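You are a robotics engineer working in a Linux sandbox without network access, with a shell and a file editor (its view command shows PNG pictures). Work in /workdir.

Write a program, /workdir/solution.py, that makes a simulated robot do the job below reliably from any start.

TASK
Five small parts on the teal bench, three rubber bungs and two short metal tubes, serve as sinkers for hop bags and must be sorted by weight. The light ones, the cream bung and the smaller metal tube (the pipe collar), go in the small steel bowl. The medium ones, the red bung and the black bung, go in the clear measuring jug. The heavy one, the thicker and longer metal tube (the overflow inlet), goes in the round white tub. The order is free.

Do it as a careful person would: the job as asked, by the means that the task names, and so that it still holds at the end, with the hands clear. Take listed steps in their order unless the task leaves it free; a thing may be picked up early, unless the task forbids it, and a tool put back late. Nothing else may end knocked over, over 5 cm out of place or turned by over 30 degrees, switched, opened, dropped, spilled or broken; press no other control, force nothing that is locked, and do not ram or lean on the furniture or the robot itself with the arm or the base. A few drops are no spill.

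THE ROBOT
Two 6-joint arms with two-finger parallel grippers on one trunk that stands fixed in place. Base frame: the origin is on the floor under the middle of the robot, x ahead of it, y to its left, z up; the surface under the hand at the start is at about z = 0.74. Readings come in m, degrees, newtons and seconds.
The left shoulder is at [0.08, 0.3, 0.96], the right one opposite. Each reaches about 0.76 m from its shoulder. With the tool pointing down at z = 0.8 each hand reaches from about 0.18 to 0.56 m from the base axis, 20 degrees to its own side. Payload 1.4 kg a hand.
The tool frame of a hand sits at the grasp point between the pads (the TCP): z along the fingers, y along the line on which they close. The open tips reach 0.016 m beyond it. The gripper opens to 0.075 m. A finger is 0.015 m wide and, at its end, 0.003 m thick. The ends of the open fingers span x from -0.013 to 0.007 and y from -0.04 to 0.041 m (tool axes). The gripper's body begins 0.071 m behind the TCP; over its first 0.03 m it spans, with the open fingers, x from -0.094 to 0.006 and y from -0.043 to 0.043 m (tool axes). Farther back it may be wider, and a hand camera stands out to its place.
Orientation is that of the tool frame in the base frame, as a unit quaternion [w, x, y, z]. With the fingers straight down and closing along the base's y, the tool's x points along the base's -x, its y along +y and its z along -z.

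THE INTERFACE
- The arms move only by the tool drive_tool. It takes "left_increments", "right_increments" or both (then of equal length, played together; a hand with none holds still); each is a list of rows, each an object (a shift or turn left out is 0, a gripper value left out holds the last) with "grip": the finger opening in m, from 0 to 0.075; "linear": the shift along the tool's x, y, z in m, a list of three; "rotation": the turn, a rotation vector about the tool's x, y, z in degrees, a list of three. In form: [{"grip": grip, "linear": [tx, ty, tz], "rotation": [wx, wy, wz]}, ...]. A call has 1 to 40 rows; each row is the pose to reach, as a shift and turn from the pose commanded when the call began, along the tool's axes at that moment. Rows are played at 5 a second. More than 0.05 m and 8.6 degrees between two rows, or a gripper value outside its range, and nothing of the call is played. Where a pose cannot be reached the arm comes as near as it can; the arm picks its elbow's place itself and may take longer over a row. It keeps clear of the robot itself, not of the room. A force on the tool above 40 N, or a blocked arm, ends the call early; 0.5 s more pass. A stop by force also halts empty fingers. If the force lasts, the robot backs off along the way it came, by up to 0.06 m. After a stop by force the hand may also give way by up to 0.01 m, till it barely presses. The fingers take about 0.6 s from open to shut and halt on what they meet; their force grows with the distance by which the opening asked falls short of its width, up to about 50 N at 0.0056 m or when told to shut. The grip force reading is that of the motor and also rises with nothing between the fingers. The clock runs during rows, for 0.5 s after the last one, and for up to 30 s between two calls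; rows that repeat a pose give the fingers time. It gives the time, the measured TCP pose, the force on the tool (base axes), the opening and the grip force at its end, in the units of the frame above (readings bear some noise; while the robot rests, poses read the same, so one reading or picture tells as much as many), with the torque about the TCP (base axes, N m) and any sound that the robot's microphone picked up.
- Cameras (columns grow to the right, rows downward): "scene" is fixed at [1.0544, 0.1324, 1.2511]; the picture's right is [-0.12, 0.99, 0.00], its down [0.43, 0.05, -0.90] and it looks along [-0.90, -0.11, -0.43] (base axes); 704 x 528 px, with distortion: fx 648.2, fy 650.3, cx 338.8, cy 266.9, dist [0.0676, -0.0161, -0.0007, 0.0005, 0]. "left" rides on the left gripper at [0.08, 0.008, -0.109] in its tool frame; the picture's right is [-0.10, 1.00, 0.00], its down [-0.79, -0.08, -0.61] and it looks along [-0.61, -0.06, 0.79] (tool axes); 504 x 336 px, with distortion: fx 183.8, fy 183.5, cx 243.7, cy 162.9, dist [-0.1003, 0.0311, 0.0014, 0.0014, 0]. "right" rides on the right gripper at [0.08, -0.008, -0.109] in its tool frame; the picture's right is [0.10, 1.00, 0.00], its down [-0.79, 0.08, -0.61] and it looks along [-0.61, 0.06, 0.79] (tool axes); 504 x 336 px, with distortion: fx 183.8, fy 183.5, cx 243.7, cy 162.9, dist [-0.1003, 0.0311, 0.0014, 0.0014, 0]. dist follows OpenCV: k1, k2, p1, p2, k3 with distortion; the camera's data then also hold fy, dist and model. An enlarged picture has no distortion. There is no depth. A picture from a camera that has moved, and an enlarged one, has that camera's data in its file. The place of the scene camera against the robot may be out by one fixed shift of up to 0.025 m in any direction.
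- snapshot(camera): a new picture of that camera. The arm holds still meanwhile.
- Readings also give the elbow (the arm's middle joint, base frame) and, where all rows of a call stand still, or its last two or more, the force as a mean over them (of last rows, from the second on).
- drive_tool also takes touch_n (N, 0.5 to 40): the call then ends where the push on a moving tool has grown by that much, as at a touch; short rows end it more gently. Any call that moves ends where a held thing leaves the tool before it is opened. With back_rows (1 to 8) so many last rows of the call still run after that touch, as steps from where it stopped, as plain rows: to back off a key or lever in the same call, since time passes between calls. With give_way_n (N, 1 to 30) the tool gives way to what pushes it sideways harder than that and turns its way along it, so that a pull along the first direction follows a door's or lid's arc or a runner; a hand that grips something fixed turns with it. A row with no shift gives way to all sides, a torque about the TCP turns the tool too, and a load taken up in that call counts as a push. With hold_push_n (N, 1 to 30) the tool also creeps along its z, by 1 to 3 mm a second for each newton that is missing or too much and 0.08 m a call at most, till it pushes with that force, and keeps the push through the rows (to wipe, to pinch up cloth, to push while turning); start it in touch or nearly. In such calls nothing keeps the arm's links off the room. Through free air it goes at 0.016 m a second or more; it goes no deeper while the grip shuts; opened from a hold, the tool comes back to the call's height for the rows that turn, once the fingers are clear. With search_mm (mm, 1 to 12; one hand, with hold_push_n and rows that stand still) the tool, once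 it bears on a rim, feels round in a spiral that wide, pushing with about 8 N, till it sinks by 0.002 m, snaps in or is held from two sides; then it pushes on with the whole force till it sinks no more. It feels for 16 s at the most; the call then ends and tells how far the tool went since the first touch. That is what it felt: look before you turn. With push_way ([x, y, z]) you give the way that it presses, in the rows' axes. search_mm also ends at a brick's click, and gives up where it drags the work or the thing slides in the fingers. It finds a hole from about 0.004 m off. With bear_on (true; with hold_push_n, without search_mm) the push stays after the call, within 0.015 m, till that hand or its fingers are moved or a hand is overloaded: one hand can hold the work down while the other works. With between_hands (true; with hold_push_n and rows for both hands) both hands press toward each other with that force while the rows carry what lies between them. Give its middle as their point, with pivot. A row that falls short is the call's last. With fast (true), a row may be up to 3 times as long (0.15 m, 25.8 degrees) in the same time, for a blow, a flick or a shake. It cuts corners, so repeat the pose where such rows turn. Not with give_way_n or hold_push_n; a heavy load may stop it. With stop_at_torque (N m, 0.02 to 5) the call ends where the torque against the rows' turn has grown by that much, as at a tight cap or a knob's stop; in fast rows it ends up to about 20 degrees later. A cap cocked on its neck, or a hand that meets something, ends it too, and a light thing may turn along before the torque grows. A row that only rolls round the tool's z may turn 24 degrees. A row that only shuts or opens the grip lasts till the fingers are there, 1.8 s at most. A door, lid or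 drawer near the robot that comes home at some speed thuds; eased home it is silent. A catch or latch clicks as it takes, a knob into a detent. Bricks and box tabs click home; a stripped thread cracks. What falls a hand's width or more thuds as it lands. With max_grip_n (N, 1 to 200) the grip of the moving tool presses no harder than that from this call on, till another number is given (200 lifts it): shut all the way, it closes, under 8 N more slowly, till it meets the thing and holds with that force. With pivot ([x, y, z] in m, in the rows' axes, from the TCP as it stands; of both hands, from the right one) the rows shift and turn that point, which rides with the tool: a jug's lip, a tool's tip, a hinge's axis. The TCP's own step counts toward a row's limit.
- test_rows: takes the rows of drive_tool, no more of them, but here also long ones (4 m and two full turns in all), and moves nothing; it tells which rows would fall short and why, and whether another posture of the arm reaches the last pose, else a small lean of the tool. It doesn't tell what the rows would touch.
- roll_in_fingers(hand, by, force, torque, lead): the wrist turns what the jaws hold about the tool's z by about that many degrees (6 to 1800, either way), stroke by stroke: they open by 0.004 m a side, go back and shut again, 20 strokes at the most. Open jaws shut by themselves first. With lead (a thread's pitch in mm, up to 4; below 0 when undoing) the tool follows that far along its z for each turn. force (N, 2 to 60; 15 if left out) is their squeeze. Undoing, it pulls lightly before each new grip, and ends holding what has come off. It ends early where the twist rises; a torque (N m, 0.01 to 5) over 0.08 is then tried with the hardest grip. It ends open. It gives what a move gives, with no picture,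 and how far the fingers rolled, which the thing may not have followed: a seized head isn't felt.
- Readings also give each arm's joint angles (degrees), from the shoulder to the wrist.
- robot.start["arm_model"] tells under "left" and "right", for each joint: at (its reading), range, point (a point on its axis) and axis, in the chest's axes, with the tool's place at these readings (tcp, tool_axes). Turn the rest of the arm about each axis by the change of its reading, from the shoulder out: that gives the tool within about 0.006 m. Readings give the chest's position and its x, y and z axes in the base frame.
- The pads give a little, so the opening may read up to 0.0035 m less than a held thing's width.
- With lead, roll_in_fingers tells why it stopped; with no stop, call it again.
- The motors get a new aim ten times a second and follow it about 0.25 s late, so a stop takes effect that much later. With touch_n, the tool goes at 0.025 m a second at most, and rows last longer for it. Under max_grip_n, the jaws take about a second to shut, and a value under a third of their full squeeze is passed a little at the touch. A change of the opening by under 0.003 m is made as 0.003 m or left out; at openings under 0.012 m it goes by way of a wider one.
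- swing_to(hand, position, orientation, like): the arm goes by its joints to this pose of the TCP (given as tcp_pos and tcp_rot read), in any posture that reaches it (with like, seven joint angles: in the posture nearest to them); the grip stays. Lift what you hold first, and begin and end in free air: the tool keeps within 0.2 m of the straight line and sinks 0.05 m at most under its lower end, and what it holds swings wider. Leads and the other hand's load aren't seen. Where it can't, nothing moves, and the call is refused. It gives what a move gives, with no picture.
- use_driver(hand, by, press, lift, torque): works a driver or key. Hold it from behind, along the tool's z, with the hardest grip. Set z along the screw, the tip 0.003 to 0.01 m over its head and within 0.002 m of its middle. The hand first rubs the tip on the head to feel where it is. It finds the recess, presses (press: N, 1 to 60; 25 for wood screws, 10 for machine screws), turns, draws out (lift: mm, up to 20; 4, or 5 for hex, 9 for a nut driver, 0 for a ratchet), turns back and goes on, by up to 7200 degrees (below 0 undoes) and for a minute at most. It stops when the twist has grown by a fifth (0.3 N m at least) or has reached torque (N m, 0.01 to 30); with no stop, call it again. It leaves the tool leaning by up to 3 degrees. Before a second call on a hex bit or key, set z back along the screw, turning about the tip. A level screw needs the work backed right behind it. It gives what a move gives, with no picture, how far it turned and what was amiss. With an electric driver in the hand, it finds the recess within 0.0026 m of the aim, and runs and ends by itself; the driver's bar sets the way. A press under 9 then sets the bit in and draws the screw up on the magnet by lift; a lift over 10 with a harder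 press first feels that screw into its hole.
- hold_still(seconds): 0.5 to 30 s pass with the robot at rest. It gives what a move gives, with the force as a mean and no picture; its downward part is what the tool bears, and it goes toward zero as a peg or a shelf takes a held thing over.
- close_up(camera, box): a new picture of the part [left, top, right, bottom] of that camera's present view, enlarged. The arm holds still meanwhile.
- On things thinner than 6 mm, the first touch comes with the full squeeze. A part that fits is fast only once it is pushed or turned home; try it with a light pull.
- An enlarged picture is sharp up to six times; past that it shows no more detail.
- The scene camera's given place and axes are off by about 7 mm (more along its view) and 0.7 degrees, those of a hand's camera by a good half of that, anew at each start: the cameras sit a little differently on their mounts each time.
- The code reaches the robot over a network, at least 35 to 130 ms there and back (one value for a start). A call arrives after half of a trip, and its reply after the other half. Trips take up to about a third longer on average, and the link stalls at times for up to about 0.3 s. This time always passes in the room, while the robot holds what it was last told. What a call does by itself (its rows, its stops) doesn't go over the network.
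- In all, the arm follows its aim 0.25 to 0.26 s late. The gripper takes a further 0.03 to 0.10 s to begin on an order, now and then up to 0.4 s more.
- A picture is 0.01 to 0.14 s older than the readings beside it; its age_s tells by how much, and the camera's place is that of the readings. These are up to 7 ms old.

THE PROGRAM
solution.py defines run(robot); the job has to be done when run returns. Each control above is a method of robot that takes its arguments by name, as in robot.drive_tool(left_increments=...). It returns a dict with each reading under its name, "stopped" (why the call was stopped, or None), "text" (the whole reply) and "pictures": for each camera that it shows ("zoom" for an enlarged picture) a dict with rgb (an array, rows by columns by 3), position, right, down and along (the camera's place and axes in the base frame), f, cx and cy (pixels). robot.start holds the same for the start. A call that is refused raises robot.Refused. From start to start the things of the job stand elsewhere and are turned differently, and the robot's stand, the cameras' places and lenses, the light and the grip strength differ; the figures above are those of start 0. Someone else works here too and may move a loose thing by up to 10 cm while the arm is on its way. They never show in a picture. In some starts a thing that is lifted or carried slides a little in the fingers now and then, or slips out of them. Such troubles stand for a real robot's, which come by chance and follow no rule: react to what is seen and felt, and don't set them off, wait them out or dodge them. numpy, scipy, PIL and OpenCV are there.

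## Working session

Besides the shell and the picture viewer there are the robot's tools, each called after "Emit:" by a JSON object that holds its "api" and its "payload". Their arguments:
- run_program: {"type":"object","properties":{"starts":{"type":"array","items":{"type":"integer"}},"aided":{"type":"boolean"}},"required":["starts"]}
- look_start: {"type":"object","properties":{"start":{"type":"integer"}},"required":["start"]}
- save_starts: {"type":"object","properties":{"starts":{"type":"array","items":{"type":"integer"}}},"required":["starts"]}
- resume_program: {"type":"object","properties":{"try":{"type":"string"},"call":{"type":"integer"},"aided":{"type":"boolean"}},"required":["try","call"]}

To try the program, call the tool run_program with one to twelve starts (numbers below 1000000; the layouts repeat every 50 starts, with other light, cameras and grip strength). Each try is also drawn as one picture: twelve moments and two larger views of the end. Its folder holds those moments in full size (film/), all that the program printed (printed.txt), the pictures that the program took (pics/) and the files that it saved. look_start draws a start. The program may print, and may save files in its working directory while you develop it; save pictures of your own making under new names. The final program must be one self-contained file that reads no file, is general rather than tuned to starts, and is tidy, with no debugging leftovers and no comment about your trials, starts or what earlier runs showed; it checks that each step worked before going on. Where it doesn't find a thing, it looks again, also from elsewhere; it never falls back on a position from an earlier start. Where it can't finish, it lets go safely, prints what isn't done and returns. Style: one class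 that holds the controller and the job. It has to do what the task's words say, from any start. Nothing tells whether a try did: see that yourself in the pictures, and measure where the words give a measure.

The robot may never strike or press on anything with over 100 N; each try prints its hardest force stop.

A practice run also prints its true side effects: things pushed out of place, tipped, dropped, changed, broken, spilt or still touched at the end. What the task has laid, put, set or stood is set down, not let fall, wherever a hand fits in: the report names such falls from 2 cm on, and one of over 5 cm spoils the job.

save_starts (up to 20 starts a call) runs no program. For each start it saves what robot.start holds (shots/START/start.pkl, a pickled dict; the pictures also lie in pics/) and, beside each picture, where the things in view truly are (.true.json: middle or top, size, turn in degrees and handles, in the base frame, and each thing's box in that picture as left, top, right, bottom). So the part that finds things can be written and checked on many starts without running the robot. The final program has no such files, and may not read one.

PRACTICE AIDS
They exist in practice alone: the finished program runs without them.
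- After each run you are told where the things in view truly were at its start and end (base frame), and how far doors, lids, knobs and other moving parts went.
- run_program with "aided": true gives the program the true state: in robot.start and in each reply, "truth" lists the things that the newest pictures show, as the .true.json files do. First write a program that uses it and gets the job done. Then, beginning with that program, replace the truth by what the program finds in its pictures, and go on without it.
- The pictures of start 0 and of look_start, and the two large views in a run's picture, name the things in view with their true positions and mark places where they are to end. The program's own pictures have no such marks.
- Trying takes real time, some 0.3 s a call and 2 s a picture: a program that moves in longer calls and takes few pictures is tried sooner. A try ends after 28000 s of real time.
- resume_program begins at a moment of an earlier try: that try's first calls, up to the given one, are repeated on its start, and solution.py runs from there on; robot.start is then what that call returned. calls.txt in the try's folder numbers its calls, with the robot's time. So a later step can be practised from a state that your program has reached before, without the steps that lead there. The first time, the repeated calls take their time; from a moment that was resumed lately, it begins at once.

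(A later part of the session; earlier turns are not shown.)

```bash
cd /workdir && md5sum solution.py && cat runs/044_start2038/printed.txt && ls runs/044_start2038/pics | grep png | tr '\n' ' ' && echo && wc -l src/a_head.py src/b_class.py && ls src
```

```text
bf351f80212fae20fd49487f2ec8c73c  solution.py
Setback: the right hand finds no room.
Not done: the overflow inlet is not in the white tub.
000_left.png 000_right.png 000_scene.png 003_left.png 006_left.png 010_left.png 013_left.png 017_left.png 020_left.png 026_right.png 029_right.png 033_right.png 036_right.png 040_right.png 043_right.png 052_left.png 057_left.png 067_left.png 071_left.png 072_right.png 078_left.png 089_left.png 095_left.png 103_left.png 108_left.png 117_left.png 122_left.png 123_right.png 128_left.png 138_left.png 144_left.png 152_right.png 158_right.png 163_right.png 167_right.png 174_left.png 179_left.png 191_left.png 195_left.png 201_left.png 206_left.png 211_left.png 216_left.png 222_left.png 234_left.png 239_left.png 246_left.png 250_left.png 258_right.png 262_right.png 271_right.png 275_right.png 276_left.png 280_right.png 291_right.png 296_right.png 302_right.png 307_right.png 315_right.png 319_right.png 320_left.png 325_right.png 335_right.png 341_right.png 348_left.png 354_left.png 362_left.png 366_left.png 370_left.png 376_left.png 381_left.png 386_left.png 391_left.png 400_left.png 405_left.png 412_left.png 416_left.png 421_left.png 426_left.png 437_left.png 441_left.png 448_left.png 452_left.png 458_left.png 463_left.png 472_left.png 476_left.png 485_left.png 489_left.png 494_left.png 499_left.png 507_left.png 512_left.png 519_left.png 523_left.png 528_left.png 533_left.png 543_left.png 547_left.png 556_left.png 560_left.png 
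  457 src/a_head.py
  851 src/b_class.py
 1308 total
a_head.py
b_class.py
build.sh
cast.py
cast2.py
cover.py
cover2.py
cover3.py
cover3sum.py
coversum.py
dbg3.py
dbg4.py
dbg5.py
dry.py
endstate.py
ev.py
ev2.py
ev3.py
ev4.py
ev_events.sh
fitbody.py
fitbody2.py
force.py
forces.py
fz.py
harness.py
lay.py
margins.py
moves.py
probe1.py
rep.py
replay.py
show.py
sol.py
stats.py
stress.py
t1.py
tips.py
try_grasp.py
verify.py
```

View /workdir/runs/044_start2038/film.png

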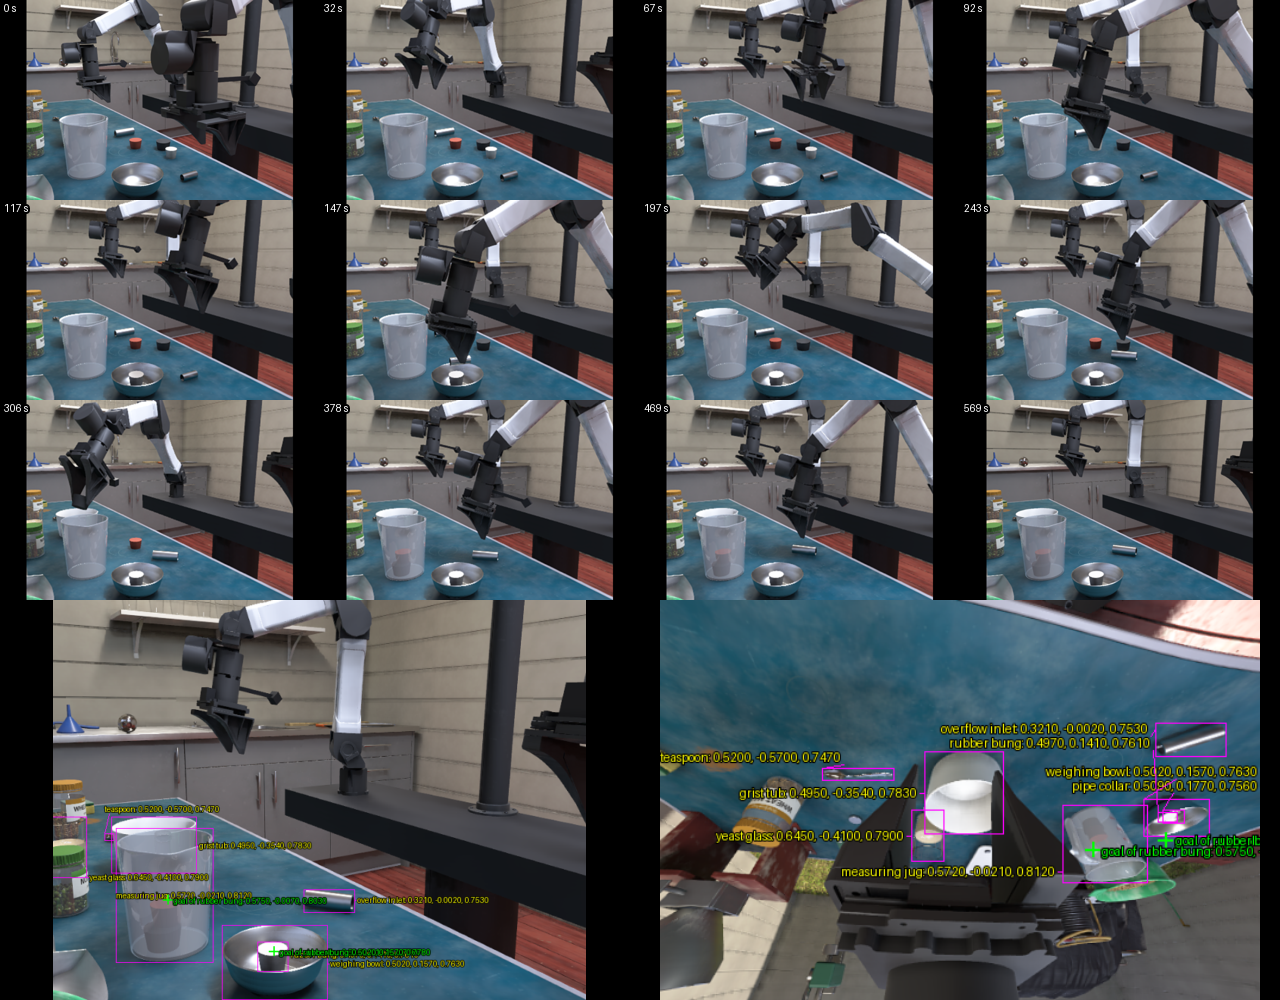

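```bash
cd /workdir && sed -n 1,420p solution.py
```

```text
"""Sort five small parts into three vessels, guided by the two hand cameras.

The mottled bench top ties all pictures together, which corrects the arms' readings.
Parts and vessels are found and followed by their outlines against the teal bench.
Grasps, releases and paths are chosen on a height map of everything that was found.

A pose is [x, y, z, heading, pitch] in m and degrees: the fingers close level, across
the heading, and lean from straight down toward the heading by the pitch.
A place is [x, y, yaw] of a thing on the bench.
"""
from itertools import combinations, product
from types import SimpleNamespace

import cv2
import numpy as np
from scipy.spatial.transform import Rotation

BENCH = 0.74
WORK_AREA = (0.168, 0.76, -0.58, 0.58)
BETWEEN_ARMS = (0.32, 0.0)

# Every thing is a cut cone. size: radius at the foot, radius at the head, length.
# looks, for shiny things: the same for the piece that doesn't mirror the bench, and that
# piece's rise over the middle. hollow: radii and heights of a vessel's inside.
VESSELS = {
    "steel bowl": dict(size=(0.030, 0.060, 0.046), looks=(0.060, 0.060, 0.002, 0.022),
                       hollow=((0.030, 0.045, 0.054, 0.058), (0.006, 0.014, 0.030, 0.046)),
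                       margin=0.005),
    "measuring jug": dict(size=(0.050, 0.060, 0.145), hollow=((0.047, 0.057), (0.004, 0.145)),
                          margin=0.009),
    "white tub": dict(size=(0.069, 0.077, 0.085), hollow=((0.066, 0.074), (0.004, 0.085)),
                      margin=0.007),
}
HANDLE_REACH, SPOUT_REACH = 0.099, 0.075
UNKNOWN, TEAL, RED, LIGHT, DARK = range(5)
BUNG, TUBE = ("upright", "inverted", "lying"), ("lying",)
PARTS = {
    "cream bung": dict(size=(0.0148, 0.018, 0.028), postures=BUNG, colours=(LIGHT,),
                       goal="steel bowl"),
    "pipe collar": dict(size=(0.0087, 0.0087, 0.045), looks=(0.007, 0.007, 0.045, 0.001),
                        postures=TUBE, colours=(LIGHT, DARK), goal="steel bowl"),
    "overflow inlet": dict(size=(0.013, 0.013, 0.075), looks=(0.0105, 0.0105, 0.075, 0.0015),
                           postures=TUBE, colours=(LIGHT, DARK), goal="white tub"),
    "black bung": dict(size=(0.020, 0.024, 0.028), postures=BUNG, colours=(DARK,),
                       goal="measuring jug"),
    "red bung": dict(size=(0.0175, 0.021, 0.028), postures=BUNG, colours=(RED,),
                     goal="measuring jug"),
}

# The robot. JOINTS: those of the seven readings that move.
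# FINGER: z, rear x, front x and thickness of a finger in the tool frame.
JOINTS = [0, 1, 3, 4, 5, 6]
FINGER = np.array([(-0.066, 0.007, -0.094, 0.024), (-0.052, 0.007, -0.094, 0.024),
                   (-0.036, 0.007, -0.064, 0.016), (-0.018, 0.007, -0.042, 0.010),
                   (0.016, 0.005, -0.008, 0.003)])
WIDE_OPEN = 0.075
PLATFORM_FRONT, PLATFORM_TOP = 0.15, 0.85
# How far an arm may be off: six joint zeros, shift and tilt of its foot, shift and turn
# of its camera. Then how far a single view may be shifted and turned besides.
ERROR_SPREAD = np.r_[np.radians([1, 1, 1, 4, 4, 4]), 0.015, 0.010, 0.008, np.radians([1, 1]),
                     [0.005] * 3, np.radians([0.4] * 3)]
VIEW_SPREAD = np.r_[[0.0007] * 3, np.radians([0.15] * 3)]

# Poses of the left hand; the right hand's are their mirror images.
PARK = (0.29, 0.42, 0.96, -5, 10)
LOOKOUTS = ((0.36, 0.30, 0.95, 0, 0), (0.50, 0.30, 0.97, 15, 27), (0.47, 0.10, 0.97, -30, 30),
            (0.30, 0.02, 0.96, -85, 5), (0.27, 0.06, 0.95, -20, -5), (0.34, 0.20, 0.97, 45, 5))

# The map of the bench's pattern.
CELL, PATCH = 0.002, 14
MAP = np.stack(np.meshgrid(np.arange(0.1, 0.9, CELL), np.arange(-0.64, 0.64, CELL), BENCH,
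                           indexing="ij"), -1)[:, :, 0]

FLOOR_GAP = 0.003       # left between the bench or a vessel's floor and what is lowered
TRAVEL_MARGIN = 0.022   # kept from all things on the way
OVERHEAD = 0.93         # above everything on the bench
PITCHES = (-25, -15, -8, 0, 5, 10, 15, 20, 25, 30, 38, 44, 50, 55)
GRIP_FORCE = 30
TOUCH_FORCE = 6.5       # upward force that tells that a lowered hand rests on something


# ---------------------------------------------------------------- geometry

def batches(rows, most):
    return np.array_split(rows, (len(rows) - 1) // most + 1)


def unit(vectors):
    return vectors / (np.linalg.norm(vectors, axis=-1, keepdims=True) + 1e-12)


def turn(rotation_vectors):
    return Rotation.from_rotvec(rotation_vectors).as_matrix()


def turn_between(first, second):
    """Rotation vectors, in base axes, that take the first frames to the second."""
    return Rotation.from_matrix(second @ np.swapaxes(first, -1, -2)).as_rotvec()


def cross_matrices(vectors):
    return np.cross(np.eye(3), vectors[:, None, :])


def directions(degrees):
    return np.stack([np.cos(np.radians(degrees)), np.sin(np.radians(degrees))], -1)


def tool_axes(poses):
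    angles = np.c_[poses[:, 3], -poses[:, 4]]
    return Rotation.from_euler("ZY", angles, degrees=True).as_matrix() * [-1, 1, -1]


def polar(arm, point):
    """Distance and bearing of a point from the arm's foot."""
    x, y = np.asarray(point[:2]) - arm.foot[:2]
    return np.hypot(x, y), np.degrees(np.arctan2(y, x))


def forward(arm, joints):
    """Tool places and axes as the robot reads them, and the joints' axes and points."""
    frame = np.tile(np.eye(3), (len(joints), 1, 1))
    shift = np.zeros((len(joints), 3))
    axes, points = [], []
    for i in range(6):
        axes.append(frame @ arm.axis[i])
        points.append(frame @ arm.point[i] + shift)
        frame = frame @ turn(np.outer(joints[:, i] - arm.home[i], arm.axis[i]))
        shift = points[i] - frame @ arm.point[i]
    return frame @ arm.tcp + shift, frame @ arm.tool, np.stack(axes, 1), np.stack(points, 1)


def inverse(arm, places, frames):
    """Joint angles, elbow up, at which the robot reads these tool poses, and the miss."""
    joints = np.tile(arm.home, (len(places), 1))
    bearings = np.arctan2(places[:, 1] - arm.foot[1], places[:, 0] - arm.foot[0])
    joints[:, 0] = bearings * arm.axis[0, 2]
    for _ in range(25):
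        tcp, tool, axes, points = forward(arm, joints)
        error = np.c_[places - tcp, 0.2 * turn_between(tool, frames)]
        miss = np.linalg.norm(error, axis=1)
        if miss.max() < 2e-5:
            break
        slope = np.concatenate([np.cross(axes, tcp[:, None] - points), 0.2 * axes], 2)
        step = np.linalg.solve(slope @ slope.transpose(0, 2, 1) + 1e-4 * np.eye(6),
                               slope @ error[..., None])[..., 0]
        joints += step / np.maximum(1, np.abs(step).max(1, keepdims=True) / 0.4)
        joints[:, 2] = np.maximum(joints[:, 2], np.radians(20))
    return joints, miss


def true_tool(arm, joints, errors):
    """Where the tool really is at these joint readings."""
    tcp, tool = forward(arm, joints + errors[:6])[:2]
    tilt = turn([errors[9], errors[10], 0])
    return (tcp - arm.foot) @ tilt.T + arm.foot + errors[6:9], tilt @ tool


def true_mount(arm, errors):
    """Place and axes of the hand's camera in the tool frame."""
    return arm.mount.place + errors[11:14], turn(errors[14:17]) @ arm.mount.axes


def true_camera(arm, joints, errors):
    tcp, tool = true_tool(arm, joints, errors)
    place, axes = true_mount(arm, errors)
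    return tcp + tool @ place, tool @ axes


def joints_for(arm, poses):
    """Joint readings that truly give these poses, and whether each is in easy reach."""
    tilt = turn([arm.errors[9], arm.errors[10], 0])
    places = (poses[:, :3] - arm.foot - arm.errors[6:9]) @ tilt + arm.foot
    joints, miss = inverse(arm, places, tilt.T @ tool_axes(poses))
    joints -= arm.errors[:6]
    inside = (joints > arm.limits[:, 0]) & (joints < arm.limits[:, 1])
    return joints, inside.all(1) & (miss < 0.001)


def strain(arm, poses):
    """A cost for poses with a straight elbow, at which the arm sways; infinite out of reach."""
    joints, reached = joints_for(arm, poses)
    return np.where(reached, np.maximum(0, 70 - np.degrees(joints[:, 2])) ** 2 / 300, np.inf)


def box_points(x, y, z, spacing=0.011):
    """Points round the edge of a rectangle at one z."""
    xs = np.linspace(*x, int(abs(x[1] - x[0]) / spacing) + 2)
    ys = np.linspace(*y, int(abs(y[1] - y[0]) / spacing) + 2)
    return [(a, b, z) for a, b in product(xs, ys) if a in x or b in y]


def hand_pieces(opening):
    """The hand as convex clouds of points in the tool frame: the fingers, rail and body
    (which its own camera sees), then the wrist and the camera on its stick."""
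    finger = []
    for z in np.linspace(FINGER[0, 0], FINGER[-1, 0], 17):
        rear, front, thickness = (np.interp(z, FINGER[:, 0], FINGER[:, i]) for i in (1, 2, 3))
        finger += box_points((front, rear), (opening / 2, opening / 2 + thickness), z, 0.014)
    finger = np.array(finger)
    rail = [p for z in (-0.060, -0.082) for p in box_points((-0.094, 0.006), (-0.043, 0.043), z)]
    ring = directions(np.arange(0, 360, 30))
    body = [(x - 0.044, y, z) for x, y in 0.029 * ring for z in (-0.082, -0.11, -0.14)]
    wrist = [(x - 0.044, y, z) for x, y in 0.040 * ring for z in (-0.17, -0.20, -0.23)]
    wrist += box_points((-0.145, -0.08), (-0.035, 0.035), -0.135, 0.02)
    camera = [p for z in (-0.104, -0.14) for p in box_points((0.072, 0.106), (-0.022, 0.022), z)]
    camera += box_points((-0.015, 0.07), (-0.012, 0.012), -0.117)
    return [np.array(piece) for piece in (finger, finger * [1, -1, 1], rail, body, wrist, camera)]


def solid(thing, places, posture):
    """Middles and axes (foot to head) of a thing at these places."""
    foot, head, length = thing.size
    if posture == "lying":
        slant = np.arctan2(head - foot, length)
        height = (foot + head) / 2 * np.cos(slant)
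    else:
        slant = np.pi / 2 if posture == "upright" else -np.pi / 2
        height = length / 2
    ones = np.ones(len(places))
    return (np.c_[places[:, :2], (BENCH + height) * ones],
            np.c_[np.cos(slant) * directions(places[:, 2]), np.sin(slant) * ones])


def skin(part):
    """Points on the surface of a part where it now is."""
    (middle,), (axis,) = solid(part, part.place[None], part.posture)
    foot, head, length = part.size
    across = np.r_[directions(part.place[2] + 90), 0]
    ring = directions(np.arange(0, 360, 30)) @ [across, np.cross(axis, across)]
    return np.concatenate([middle + (s - 0.5) * length * axis + (foot + s * (head - foot)) * ring
                           for s in np.linspace(0, 1, 5)])


def tallness(thing):
    return 2 * thing.size[1] if thing.posture == "lying" else thing.size[2]


def gap_to(thing, xy):
    """Level distance of points from a thing's footprint; below zero within a round one."""
    offset = xy - thing.place[:2]
    if thing.posture != "lying":
        return np.hypot(offset[..., 0], offset[..., 1]) - thing.size[1]
    along = np.abs(offset @ directions(thing.place[2])) - thing.size[2] / 2
    across = np.abs(offset @ directions(thing.place[2] + 90)) - thing.size[1]
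    return np.hypot(np.maximum(along, 0), np.maximum(across, 0))


# ---------------------------------------------------------------- pictures

def project(view, points):
    """Pixels of points in a view; what lies behind the camera falls far outside."""
    local = (points - view.place) @ view.axes
    depth = np.maximum(local[..., 2], 1e-4)
    x, y = local[..., 0] / depth, local[..., 1] / depth
    square = np.minimum(x * x + y * y, 4.5)
    k1, k2, p1, p2, k3 = view.distortion
    stretch = 1 + square * (k1 + square * (k2 + square * k3))
    x, y = np.clip(x, -9, 9), np.clip(y, -9, 9)
    return np.stack([x * stretch + 2 * p1 * x * y + p2 * (square + 2 * x * x),
                     y * stretch + 2 * p2 * x * y + p1 * (square + 2 * y * y)],
                    -1) * view.focal + view.centre


def labels_at(view, pixels):
    height, width = view.labels.shape
    columns = np.clip(pixels[..., 0] + 0.5, 0, width - 1).astype(np.intp)
    rows = np.clip(pixels[..., 1] + 0.5, 0, height - 1).astype(np.intp)
    return view.labels[rows, columns]


def sample(image, pixels):
    return cv2.remap(image, pixels.astype(np.float32), None, cv2.INTER_LINEAR)


def channels(rgb):
    """For each pixel: how teal it is, whether it is bluish rather than green, and its green."""
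    smooth = cv2.GaussianBlur(rgb.astype(np.float32), (0, 0), 0.8) + 4
    red, green, blue = np.moveaxis(smooth, 2, 0)
    return np.log((green + blue) / (2 * red)), blue > 0.95 * green, green


def bench_tint(rgb):
    """How teal a camera shows the bench, from a picture that is about half bench."""
    return float(np.percentile(channels(rgb)[0], 75))


def classify(rgb, tint):
    """How teal each pixel is (above zero on the bench), and its colour label."""
    teal, bluish, green = channels(rgb)
    sure = bluish & (teal > tint - 0.3)
    if sure.sum() < 500:
        return teal - tint + 0.33, np.full(teal.shape, UNKNOWN, np.uint8)
    teal -= np.median(teal[sure]) - 0.33
    brightness = green / np.median(green[sure])
    labels = np.where(brightness > 1.4, LIGHT, DARK).astype(np.uint8)
    labels[teal < -0.6] = RED
    # Strong colours bleed over their edges, so next to them the line is drawn half way.
    teal -= np.minimum(0, (cv2.erode(teal, np.ones((7, 7))) + 0.33) / 2)
    labels[bluish & (teal > 0)] = TEAL
    labels[(brightness < 0.5) & (np.abs(teal - 0.05) < 0.2)] = UNKNOWN
    return teal, labels


def draw_pattern(view):
    """Lay the bench's pattern, as this view shows it, out on the map."""
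    bench = cv2.morphologyEx(np.uint8(view.labels == TEAL), cv2.MORPH_OPEN, np.ones((5, 5)))
    bench = cv2.erode(bench, np.ones((7, 7))).astype(np.float32)
    pixels = project(view, MAP)
    sharp = ((MAP - view.place) ** 2).sum(-1) < view.place[2] - BENCH
    view.cover = np.float32(sharp & (sample(bench, pixels) > 0.5))

    def blur(image, width):
        return (cv2.GaussianBlur(image * view.cover, (0, 0), width)
                / (cv2.GaussianBlur(view.cover, (0, 0), width) + 1e-6))

    teal = sample(view.teal, pixels)
    band = (blur(teal, 1) - blur(teal, 6)) * view.cover
    view.pattern = band / (np.sqrt(blur(band * band, 10)) + 0.005)


def match_patterns(first, second, reach, stride):
    """Rays, in each camera's own axes, to spots of the bench that both views show."""
    size = (2 * PATCH + 1,) * 2
    usable = (cv2.blur(first.cover, size) > 0.75) & (cv2.blur(second.cover, size) > 0.6)
    border = PATCH + reach
    inner = slice(border, -border, stride)
    spots = []
    for i, j in border + stride * np.argwhere(usable[inner, inner]):
        patch = first.pattern[i - PATCH:i + PATCH + 1, j - PATCH:j + PATCH + 1]
        field = second.pattern[i - border:i + border + 1, j - border:j + border + 1]
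        fit = cv2.matchTemplate(field, patch, cv2.TM_CCORR_NORMED)
        a, b = np.unravel_index(fit.argmax(), fit.shape)
        if fit[a, b] > 0.55 and 0 < min(a, b) and max(a, b) < 2 * reach:
            fine = [0.5 * (low - high) / (low - 2 * peak + high - 1e-9)
                    for low, peak, high in (fit[a - 1:a + 2, b], fit[a, b - 1:b + 2])]
            shift = (np.array([a, b]) + fine - reach) * CELL
            spots.append((MAP[i, j], MAP[i, j] + np.r_[shift, 0]))
    if len(spots) < 4:
        return None
    spots = np.array(spots)
    return SimpleNamespace(first=first, second=second,
                           rays=unit((spots[:, 0] - first.place) @ first.axes),
                           twins=unit((spots[:, 1] - second.place) @ second.axes))


def match_misfit(match):
    """By what angle the matched rays miss each other on the bench, and the slope of that
    to the shift and turn of both cameras."""
    first, second = match.first, match.second
    rays, twins = match.rays @ first.axes.T, match.twins @ second.axes.T
    sights = rays * (BENCH - first.place[2]) / rays[:, 2:]
    slide = np.eye(3) - rays[:, :, None] * [0, 0, 1] / rays[:, 2:, None]
    back = first.place + sights - second.place
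    seen = unit(back)
    swing = ((np.eye(3) - seen[:, :, None] * seen[:, None, :])
             / np.linalg.norm(back, axis=1)[:, None, None])
    return seen - twins, np.concatenate([swing @ slide, -swing @ slide @ cross_matrices(sights),
                                         -swing, cross_matrices(twins)], 2)


def outline(view, thing, places, posture, count):
    """A thing's outline from the camera, for each place: points on it, their outward
    normals, their shares of its length and the size of a pixel there."""
    middles, axes = solid(thing, places, posture)
    foot, head, length, rise = thing.looks
    middles[:, 2] += rise
    eye = view.place - middles
    height = (eye * axes).sum(1, keepdims=True)
    toward = eye - height * axes
    limit = np.arccos(np.clip((foot + (head - foot) * (height / length + 0.5))
                              / (np.linalg.norm(toward, axis=1, keepdims=True) + 1e-9), -1, 1))
    steps = (np.arange(count) + 0.5) / count
    near, far = limit * (2 * steps - 1), limit + 2 * (np.pi - limit) * steps
    angles = np.stack([np.where(height < -length / 2, far, near),
                       np.where(height > length / 2, far, near),
                       limit + 0 * steps, -limit + 0 * steps], 1)[..., None]
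    along = np.stack([0 * steps, 0 * steps + 1, steps, steps])[..., None]
    toward, axes = unit(toward)[:, None, None], axes[:, None, None]
    spokes = (along - 0.5) * length * axes + (foot + (head - foot) * along) * (
        np.cos(angles) * toward + np.sin(angles) * np.cross(axes, toward))
    sights = spokes - eye[:, None, None]
    distances = np.linalg.norm(sights, axis=-1, keepdims=True)
    normals = np.cross(np.gradient(spokes, axis=2), sights) / distances ** 2
    shares = np.linalg.norm(normals, axis=-1)
    normals *= (np.sign((normals * spokes).sum(-1)) / (shares + 1e-12))[..., None]
    shares[:, 2:] *= ((limit > 0) & (limit < np.pi))[..., None]
    shares /= shares.sum((1, 2), keepdims=True)
    rows = len(places)
    return ((view.place + sights).reshape(rows, -1, 3), normals.reshape(rows, -1, 3),
            shares.reshape(rows, -1), distances.reshape(rows, -1) / view.focal[0])


def evidence(view, thing, places, posture, slack=0.002, count=8):
    """The shares of a thing's outline that a view bears out, belies and shows at all:
    for each place, at the foot, at the head and on both flanks."""
    points, normals, shares, pixel = outline(view, thing, places, posture, count)
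    shares *= pixel < thing.looks[0] / 2.5
    step = normals * (slack + pixel)[..., None]
    inner = labels_at(view, project(view, points - step))
    outer = labels_at(view, project(view, points + step))
    tests = ((inner > TEAL) & (outer == TEAL), inner == TEAL,
             (inner != UNKNOWN) & (outer != UNKNOWN))
    return (shares * tests).reshape(3, -1, 4, count).sum(-1)


def rate(views, thing, places, posture, slack=0.002, count=8):
    """How well the views agree with a thing at each place: 1 at best."""
    borne, belied, shown = sum(evidence(view, thing, places, posture, slack, count)
                               for view in views)
    open_end = ((shown - borne) / (shown + 0.02))[:, :2].max(1) * (posture == "lying")
    return (borne - 1.5 * belied).sum(1) / (shown.sum(1) + 0.2) - 0.25 * open_end


def refine(views, thing, place, posture):
    """Fit a thing's place to the edges between it and the bench."""
    place = place.copy()
    offsets = np.arange(-6, 6.1, 0.5)
    for tolerance in (4, 2, 1, 1):
        normal, pull = np.diag([1e4, 1e4, 10, 2]), np.zeros(4)
```

```bash
cd /workdir && sed -n 420,860p solution.py
```

```text
        normal, pull = np.diag([1e4, 1e4, 10, 2]), np.zeros(4)
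        for view in views:
            points, normals, shares, pixel = (
                values[0] for values in outline(view, thing, place[None], posture, 12))
            spacing = np.clip(pixel, 0.0007, thing.looks[0] / 6)
            pixels = project(view, points[:, None]
                             + normals[:, None] * (spacing[:, None] * offsets)[..., None])
            teal, labels = sample(view.teal, pixels), labels_at(view, pixels)
            edge = ((teal[:, 2:-3] <= 0) & (teal[:, 3:-2] > 0)
                    & (labels[:, :-5] > TEAL) & (labels[:, 5:] == TEAL))
            index = np.where(edge, np.abs(offsets[2:-3] + 0.25), np.inf).argmin(1) + 2
            inner, outer = (teal[np.arange(len(teal)), index + i] for i in (0, 1))
            crossing = np.clip(inner / (inner - outer - 1e-9), 0, 1)
            misfit = spacing * (offsets[index] + 0.5 * crossing)
            spread = 0.5 * pixel + 0.0004
            weight = 12 * shares * edge.any(1) / (spread ** 2 + (misfit / tolerance) ** 2)
            lever = points[:, :2] - place[:2]
            twist = lever[:, 0] * normals[:, 1] - lever[:, 1] * normals[:, 0]
            slope = np.c_[normals[:, :2], twist * (posture == "lying"), pixel]
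            normal += slope.T @ (slope * weight[:, None])
            pull += slope.T @ (weight * misfit)
        step = np.linalg.solve(normal, pull)
        place += [step[0], step[1], np.degrees(step[2])]
    return place


def handle_gaps(views, middle):
    """For each bearing from the jug's middle, in steps of 5 degrees: the angle to the
    nearest bearing at which the views leave room for its handle."""
    bearings = np.arange(0, 360, 5)
    bar = np.array([(0.092, z) for z in np.linspace(0.05, 0.11, 5)] + [(0.078, 0.126)])
    points = np.zeros((len(bearings), len(bar), 3))
    points[..., :2] = middle + directions(bearings)[:, None] * bar[:, :1]
    points[..., 2] = BENCH + bar[:, 1]
    belied = sum((labels_at(view, project(view, points)) == TEAL).mean(1) for view in views)
    possible = bearings[belied < belied.min() + 0.4]
    return np.abs((bearings[:, None] - possible + 180) % 360 - 180).min(1)


def camera(arm, place, axes):
    return SimpleNamespace(place=place, axes=axes, **arm.lens)


def camera_axes(picture):
    axes = np.transpose([picture[key] for key in ("right", "down", "along")])
    return Rotation.from_matrix(axes).as_matrix()


def find_tips(arm, views):
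    """The fingertips in the tool frame, each with the pixel at which the views show it."""
    teal = np.percentile([view.teal for view in views], 90, axis=0).astype(np.float32)
    steps = np.arange(-16, 16, 0.25)
    tips, tops = [], []
    for side in (-1, 1):
        tip = np.array([0.004, side * (views[0].opening / 2 + 0.0025), 0.0155])
        guess = project(camera(arm, *true_mount(arm, arm.errors)), tip)
        finger = sample(teal, guess + np.stack(np.meshgrid(steps, steps), -1)) < 0
        top = finger.any(1).argmax()
        if 0 < top < len(steps) - 12 and 0 < finger[top + 12].sum() < 40:
            tips.append((tip, guess + [steps[finger[top + 12]].mean(), steps[top]]))
            tops.append(steps[top])
    return tips if tips and np.ptp(tops) < 3 else []


def hide_hand(view):
    """Mark the hand, what it holds and the picture's border as telling nothing."""
    arm = view.arm
    own = camera(arm, *true_mount(arm, arm.errors))
    hidden = np.zeros_like(view.labels)
    for piece in hand_pieces(view.opening)[:4] + ([arm.load.points] if arm.load else []):
        cv2.fillConvexPoly(hidden, cv2.convexHull(project(own, piece).astype(np.int32)), 1)
    hidden[[0, -1]] = hidden[:, [0, -1]] = 1
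    view.labels[cv2.dilate(hidden, np.ones((9, 9))) > 0] = UNKNOWN


def near_edge(views):
    """The x from which on the views show teal bench."""
    labels = np.array([labels_at(view, project(view, MAP[:, 200:-200])) for view in views])
    teal, shown = (labels == TEAL).sum((0, 2)), (labels != UNKNOWN).sum((0, 2))
    return MAP[np.argmax(teal > 0.5 * shown), 0, 0]


def hide_floor(view, edge):
    """Mark all that is seen short of the bench's near edge as telling nothing."""
    pixels = np.indices(view.labels.shape)[::-1].reshape(2, -1).T
    sights = cv2.undistortPoints(((pixels - view.centre) / view.focal)[:, None], np.eye(3),
                                 np.array(view.distortion))[:, 0]
    inward = np.cross([edge + 0.004, 0, BENCH] - view.place, [0, 1, 0]) @ view.axes
    view.labels[(sights @ inward[:2] + inward[2] < 0).reshape(view.labels.shape)] = UNKNOWN


def arm_misfit(arm, views, errors):
    """How badly these errors of an arm explain its views, in spreads; six per view first."""
    places, axes = true_camera(arm, np.array([view.joints for view in views]), errors)
    strays = np.c_[[view.place for view in views] - places,
                   turn_between(axes, np.array([view.axes for view in views]))]
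    own = camera(arm, *true_mount(arm, errors))
    tips = [project(own, tip) - pixel for tip, pixel in arm.tips]
    home = true_tool(arm, arm.home[None], errors)[0][0] - arm.tcp
    return np.r_[(strays / VIEW_SPREAD).ravel(), np.ravel(tips) / 0.7, home / 0.005,
                 errors / ERROR_SPREAD]


# ---------------------------------------------------------------- the controller

class Sorter:
    """Controls both arms and does the job. A step that fails raises RuntimeError."""

    def __init__(self, robot):
        self.robot = robot
        self.reading = robot.start
        self.arms = [self.new_arm("left", 1), self.new_arm("right", -1)]
        self.vessels = {name: self.new_thing(name, **facts) for name, facts in VESSELS.items()}
        self.parts = [self.new_thing(name, **facts) for name, facts in PARTS.items()]
        self.jug = self.vessels["measuring jug"]
        self.things = sorted([*self.vessels.values(), *self.parts], key=lambda t: -t.size[1])
        self.survey, self.views, self.edge = [], [], None

    def new_arm(self, name, side):
        """An arm's joints, its camera, its errors as far as known and what it holds."""
        model, picture = self.reading["arm_model"][name], self.reading["pictures"][name]
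        chest = np.array(self.reading["chest position"])
        chest_axes = np.array(self.reading["chest axes"])
        points = chest + np.array(model["point"])[JOINTS] @ chest_axes
        limits = np.array(model["range"])[JOINTS] + [6, -6]
        limits[2, 0] = 35
        arm = SimpleNamespace(
            name=name, side=side, home=np.radians(model["at"])[JOINTS], limits=np.radians(limits),
            point=points, foot=points[0], axis=unit(np.array(model["axis"])[JOINTS] @ chest_axes),
            tcp=chest + model["tcp"] @ chest_axes,
            tool=Rotation.from_matrix((model["tool_axes"] @ chest_axes).T).as_matrix(),
            lens=dict(focal=np.array([picture["f"], picture["fy"]]), distortion=picture["dist"],
                      centre=np.array([picture["cx"], picture["cy"]])),
            tint=bench_tint(picture["rgb"]), errors=np.zeros(len(ERROR_SPREAD)), tips=[],
            load=None)
        tcp, tool = self.tool(arm)
        arm.mount = SimpleNamespace(place=(picture["position"] - tcp) @ tool,
                                    axes=tool.T @ camera_axes(picture))
        return arm

    @staticmethod
    def new_thing(name, size, looks=None, postures=("upright",), colours=(), **facts):
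        """A vessel or part. Its state is lost, found (on the bench), held or sorted.
        cramped: the arm that last found no room to grasp it."""
        return SimpleNamespace(name=name, size=size, looks=looks or (*size, 0), shiny=bool(looks),
                               postures=postures, posture=postures[0], colours=colours,
                               state="lost", place=None, origin=None, views=[], cramped=None,
                               **facts)

    # ------------------------------------------------------------ readings and moves

    def tool(self, arm):
        """The tool's place and axes as the robot reads them."""
        w, x, y, z = self.reading[f"{arm.name}_tcp_rot"]
        return (np.array(self.reading[f"{arm.name}_tcp_pos"]),
                Rotation.from_quat([x, y, z, w]).as_matrix())

    def joints(self, arm):
        tcp, tool = self.tool(arm)
        return inverse(arm, tcp[None], tool[None])[0]

    def pose(self, arm):
        """The hand's true pose."""
        (tcp,), (tool,) = true_tool(arm, self.joints(arm), arm.errors)
        heading = np.degrees(np.arctan2(-tool[0, 1], tool[1, 1]))
        pitch = np.degrees(np.arctan2(tool[:2, 2] @ directions(heading), -tool[2, 2]))
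        return np.r_[tcp, heading, pitch]

    def opening(self, arm):
        return self.reading[f"{arm.name}_gripper_width"]

    def load_middle(self, arm):
        (tcp,), (tool,) = true_tool(arm, self.joints(arm), arm.errors)
        return tcp + tool @ arm.load.points.mean(0)

    def rows(self, arm, joints):
        """Rows from where the tool is read, so that each call makes up for the last one's lag."""
        tcp, tool = self.tool(arm)
        places, frames = forward(arm, joints)[:2]
        turns = np.degrees(turn_between(tool, frames) @ tool)
        return [dict(linear=shift.tolist(), rotation=rotation.tolist())
                for shift, rotation in zip((places - tcp) @ tool, turns)]

    def allowed(self, arm, poses):
        """Whether the arm can go through these poses and stay clear of the robot."""
        joints, reached = joints_for(arm, poses)
        if not reached.all():
            return False
        rows = self.rows(arm, joints[np.linspace(0, len(joints) - 1, 16).astype(int)])
        return "fall short" not in self.robot.test_rows(**{f"{arm.name}_increments": rows})["text"]

    def play(self, arm, rows, **options):
        """One call of the drive, checked for a lost load and for a stop."""
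        self.reading = self.robot.drive_tool(**{f"{arm.name}_increments": rows}, **options)
        if arm.load and self.opening(arm) < arm.load.width / 2:
            part = self.unload(arm, "lost")
            raise RuntimeError(f"the {part.name} slipped out of the fingers")
        if "out of reach" in self.reading["text"]:
            raise RuntimeError(f"the {arm.name} arm fell short")
        if self.reading["stopped"]:
            raise RuntimeError(f"the {arm.name} arm was stopped: {self.reading['stopped']}")

    def drive(self, arm, poses):
        """Go through these poses with a soft start and stop, and slowly with a load."""
        joints = np.r_[self.joints(arm), joints_for(arm, poses)[0]]
        places, frames = forward(arm, joints)[:2]
        shifts = np.linalg.norm(np.diff(places, axis=0), axis=1)
        turns = np.c_[np.linalg.norm(turn_between(frames[:-1], frames[1:]), axis=1),
                      np.abs(np.diff(joints, axis=0))].max(1)
        efforts = np.maximum(shifts / (0.03 if arm.load else 0.04), np.degrees(turns) / 7)
        marks = np.r_[0, np.cumsum(efforts + 1e-6)]
        phases = np.linspace(0, np.pi, int(1.6 * marks[-1]) + 2)[1:]
        stops = marks[-1] * (1 - np.cos(phases)) / 2
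        joints = np.transpose([np.interp(stops, marks, column) for column in joints.T])
        for leg in batches(joints, 35):
            rows = self.rows(arm, leg)
            self.play(arm, rows + rows[-1:])

    def grip(self, arm, opening):
        self.play(arm, [dict(grip=float(opening))] * 3, max_grip_n=GRIP_FORCE)

    def rise(self, arm, least=0.0):
        """Go straight up till the hand and its load are clear of all things."""
        pose = self.pose(arm)
        top = max(self.clear_heights(pose[None], self.bulk(arm))[0], pose[2] + least)
        if top > pose[2] + 0.005:
            column = np.linspace(pose, np.r_[pose[:2], top, pose[3:]], 9)[1:]
            self.drive(arm, np.array([self.within_reach(arm, step) for step in column]))

    def travel(self, arm, goal, cruise=0.0):
        """Go to the goal above all things, and on the way no lower than cruise.
        Where no way leads there from low down, climb first."""
        for level in (BENCH, OVERHEAD + 0.03):
            self.rise(arm, level - self.pose(arm)[2])
            for path in self.routes(arm, goal, cruise):
                if self.allowed(arm, path):
                    self.drive(arm, path)
                    return
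        raise RuntimeError(f"the {arm.name} arm has no clear way")

    def descend(self, arm, goal):
        """Lower straight to the goal in short steps, till it is there or rests on something."""
        for _ in range(int((self.pose(arm)[2] - goal[2]) / 0.008) + 8):
            pose = self.pose(arm)
            above, beside = pose[2] - goal[2], np.linalg.norm(pose[:2] - goal[:2])
            if abs(above) < 0.0015 and beside < 0.002:
                return
            step = goal.copy()
            step[2] = max(goal[2], pose[2] - (0.012 if beside < 0.004 else 0.004))
            self.drive(arm, step[None])
            if self.reading[f"{arm.name}_force"][2] > TOUCH_FORCE:
                pose = self.pose(arm)
                pose[2] += max(0.002, pose[2] - step[2])
                self.drive(arm, pose[None])
                return

    def park(self, arm):
        goal = np.multiply(PARK, [1, arm.side, 1, arm.side, 1])
        if np.linalg.norm(self.pose(arm)[:3] - goal[:3]) > 0.04:
            self.travel(arm, goal, OVERHEAD)

    def other(self, arm):
        return next(other for other in self.arms if other is not arm)

    # ------------------------------------------------------------ seeing

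    def steady_picture(self, arm):
        """A picture of the hand's camera, taken once the arm has stopped swaying."""
        for _ in range(4):
            picture = self.robot.snapshot(camera=arm.name)["pictures"][arm.name]
            tcp, tool = self.tool(arm)
            if np.linalg.norm(picture["position"] - tcp - tool @ arm.mount.place) < 0.0015:
                break
            self.play(arm, [{}] * 3)
        return picture

    def new_view(self, arm, picture=None):
        """A picture's colour labels, with the true place and axes of its camera."""
        picture = picture or self.steady_picture(arm)
        tool = camera_axes(picture) @ arm.mount.axes.T
        joints = inverse(arm, (picture["position"] - tool @ arm.mount.place)[None], tool[None])[0]
        (place,), (axes,) = true_camera(arm, joints, arm.errors)
        view = camera(arm, place, axes)
        view.arm, view.joints, view.opening = arm, joints[0], self.opening(arm)
        view.teal, view.labels = classify(picture["rgb"], arm.tint)
        return view

    def tie(self, free, pairs, reach, stride):
        """Match pairs of views, and fit the free views' poses and their arms' errors to that."""
        matches = [match for pair in pairs if (match := match_patterns(*pair, reach, stride))]
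        arms = [arm for arm in self.arms if any(view.arm is arm for view in free)]
        unknowns = [(arm, len(ERROR_SPREAD)) for arm in arms] + [(view, 6) for view in free]
        ends = np.cumsum([count for _, count in unknowns])
        columns = {id(item): np.arange(end - count, end)
                   for (item, count), end in zip(unknowns, ends)}
        fixed = ends[-1] + np.arange(6)
        for tolerance in 0.004 * np.maximum(1, reach / 2.0 ** np.arange(1, 7)):
            normal, pull = np.zeros((ends[-1] + 6,) * 2), np.zeros(ends[-1] + 6)
            for match in matches:
                misfit, slope = match_misfit(match)
                weight = tolerance / (tolerance ** 2 + (misfit ** 2).sum(1, keepdims=True))
                slope = (slope * weight[..., None]).reshape(-1, 12)
                both = np.r_[columns.get(id(match.first), fixed),
                             columns.get(id(match.second), fixed)]
                normal[np.ix_(both, both)] += slope.T @ slope
                pull[both] -= slope.T @ (misfit * weight).ravel()
            for arm in arms:
                views = [view for view in self.views + free if view.arm is arm]
                misfit = arm_misfit(arm, views, arm.errors)
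                slope = np.zeros((len(misfit), len(pull)))
                for column, nudge in zip(columns[id(arm)], 1e-5 * np.eye(len(ERROR_SPREAD))):
                    slope[:, column] = (arm_misfit(arm, views, arm.errors + nudge) - misfit) / 1e-5
                for i, view in enumerate(views):
                    slope[6 * i + np.arange(6), columns.get(id(view), fixed)] = 1 / VIEW_SPREAD
                normal += slope.T @ slope
                pull -= slope.T @ misfit
            step = np.linalg.solve(normal[:-6, :-6], pull[:-6])
            for arm in arms:
                arm.errors = arm.errors + step[columns[id(arm)]]
            for view in free:
                shift, rotation = step[columns[id(view)]].reshape(2, 3)
                view.place, view.axes = view.place + shift, turn(rotation) @ view.axes
        for view in free:
            draw_pattern(view)
        return matches

    def calibrate(self):
        """Look the bench over with both hands; learn the arms' errors and find all things."""
        views = [self.new_view(arm, self.robot.start["pictures"][arm.name]) for arm in self.arms]
        for arm in self.arms:
            for lookout in self.lookouts(arm):
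                self.attempt(self.travel, arm, lookout)
                views.append(self.new_view(arm))
            self.attempt(self.park, arm)
            arm.tips = find_tips(arm, [view for view in views if view.arm is arm])
        for view in views:
            draw_pattern(view)
        for reach in (30, 12, 4):
            self.tie(views, combinations(views, 2), reach, 20)
        self.edge = near_edge(views)
        for view in views:
            hide_hand(view)
            hide_floor(view, self.edge)
        self.survey, self.views = views, list(views)
        for thing in self.things:
            thing.views = list(views)
            self.seek(thing)
            if thing.state == "found":
                thing.origin = thing.place[:2].copy()

    @staticmethod
    def lookouts(arm):
        return np.multiply(LOOKOUTS, [1, arm.side, 1, arm.side, 1])

    def look(self, arm):
        """Take a picture, tie it to the earlier ones and bring all things up to date.
        Shiny things seen from low down mirror the bench, so such a view tells nothing of them."""
        view = self.new_view(arm)
        draw_pattern(view)
        partners = sorted(self.views, key=lambda old: -np.vdot(old.cover, view.cover))[:4]
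        for reach in (9, 3):
            matches = self.tie([view], [(view, old) for old in partners], reach, 12)
        hide_hand(view)
        hide_floor(view, self.edge)
        if sum(len(match.rays) for match in matches) > 30:
            self.views.append(view)
            del self.views[len(self.survey):-45]
        for thing in self.things:
            if thing.shiny and view.place[2] < BENCH + 0.085:
                continue
            if thing.state == "found":
                self.follow(thing, view)
            elif thing.state == "lost":
                thing.views = thing.views[-5:] + [view]
                self.seek(thing)
        return view

    def follow(self, thing, view):
        """Check a thing against a new view: it is there still, has been moved or is gone."""
        sight = view.place - np.r_[thing.place[:2], BENCH]
        if unit(sight)[2] < 0.45 and np.linalg.norm(sight) > 0.2:
            return
        borne, belied, _ = evidence(view, thing, thing.place[None], thing.posture).sum((1, 2))
        if belied > 0.15:
            if view is not self.views[-1] and not thing.colours:
                return  # A view with too little bench to be tied can't tell that a vessel left.
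            stays = rate([view], thing, thing.place[None], thing.posture)[0]
            score, place, posture = self.search(thing, [view], 0.12)
            moved = np.linalg.norm(place[:2] - thing.place[:2])
            if score > max(stays + 0.15, min(0.5, 0.25 + 25 * moved)):
                thing.views = [view]
                self.settle(thing, place, posture)
                return
            if belied > borne:
                thing.state, thing.views = "lost", []
                return
        if borne > 0.2:
            thing.views = thing.views[-7:] + [view]
            place = refine(thing.views, thing, thing.place, thing.posture)
            self.settle(thing, place, thing.posture)
            if len(thing.views) < 5:  # So few views leave its posture in doubt.
                self.locate(thing, thing.views, 0.012)

    def seek(self, thing):
        """Search a lost thing's views, round its last place first."""
        if thing.place is not None and self.locate(thing, thing.views, 0.12):
            return
        if len(thing.views) > 2:
            self.locate(thing, thing.views, None)

    def locate(self, thing, views, within, least=0.45):
        """Search these views for a thing, and take its place from them if they show it."""
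        score, place, posture = self.search(thing, views, within)
        if score > least:
            thing.views = list(views)
            self.settle(thing, place, posture)
        return score > least

    def settle(self, thing, place, posture):
        """Note where a thing stands; what is in it goes along."""
        for part in self.parts:
            if part.state == "sorted" and part.goal == thing.name:
                part.place[:2] += place[:2] - thing.place[:2]
        thing.state, thing.place, thing.posture = "found", place, posture
        if thing is self.jug:
            moved = thing.origin is None or np.linalg.norm(place[:2] - thing.origin) > 0.012
            thing.handle = (handle_gaps(thing.views, place[:2]) if moved
                            else handle_gaps(self.survey, thing.origin))

    def search(self, thing, views, within):
        """The best score, place and posture for a thing within a distance of its last place,
        or anywhere."""
        radius = thing.looks[0]
        step = max(0.003, radius / 8)
        x0, x1, y0, y1 = WORK_AREA
        grid = np.moveaxis(np.mgrid[x0:x1:step, y0:y1:step], 0, -1)
        vacant = np.ones(grid.shape[:2], bool)
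        if within:
            vacant &= np.linalg.norm(grid - thing.place[:2], axis=-1) < within
        for other in self.things:
            if other is not thing and other.state == "found":
```

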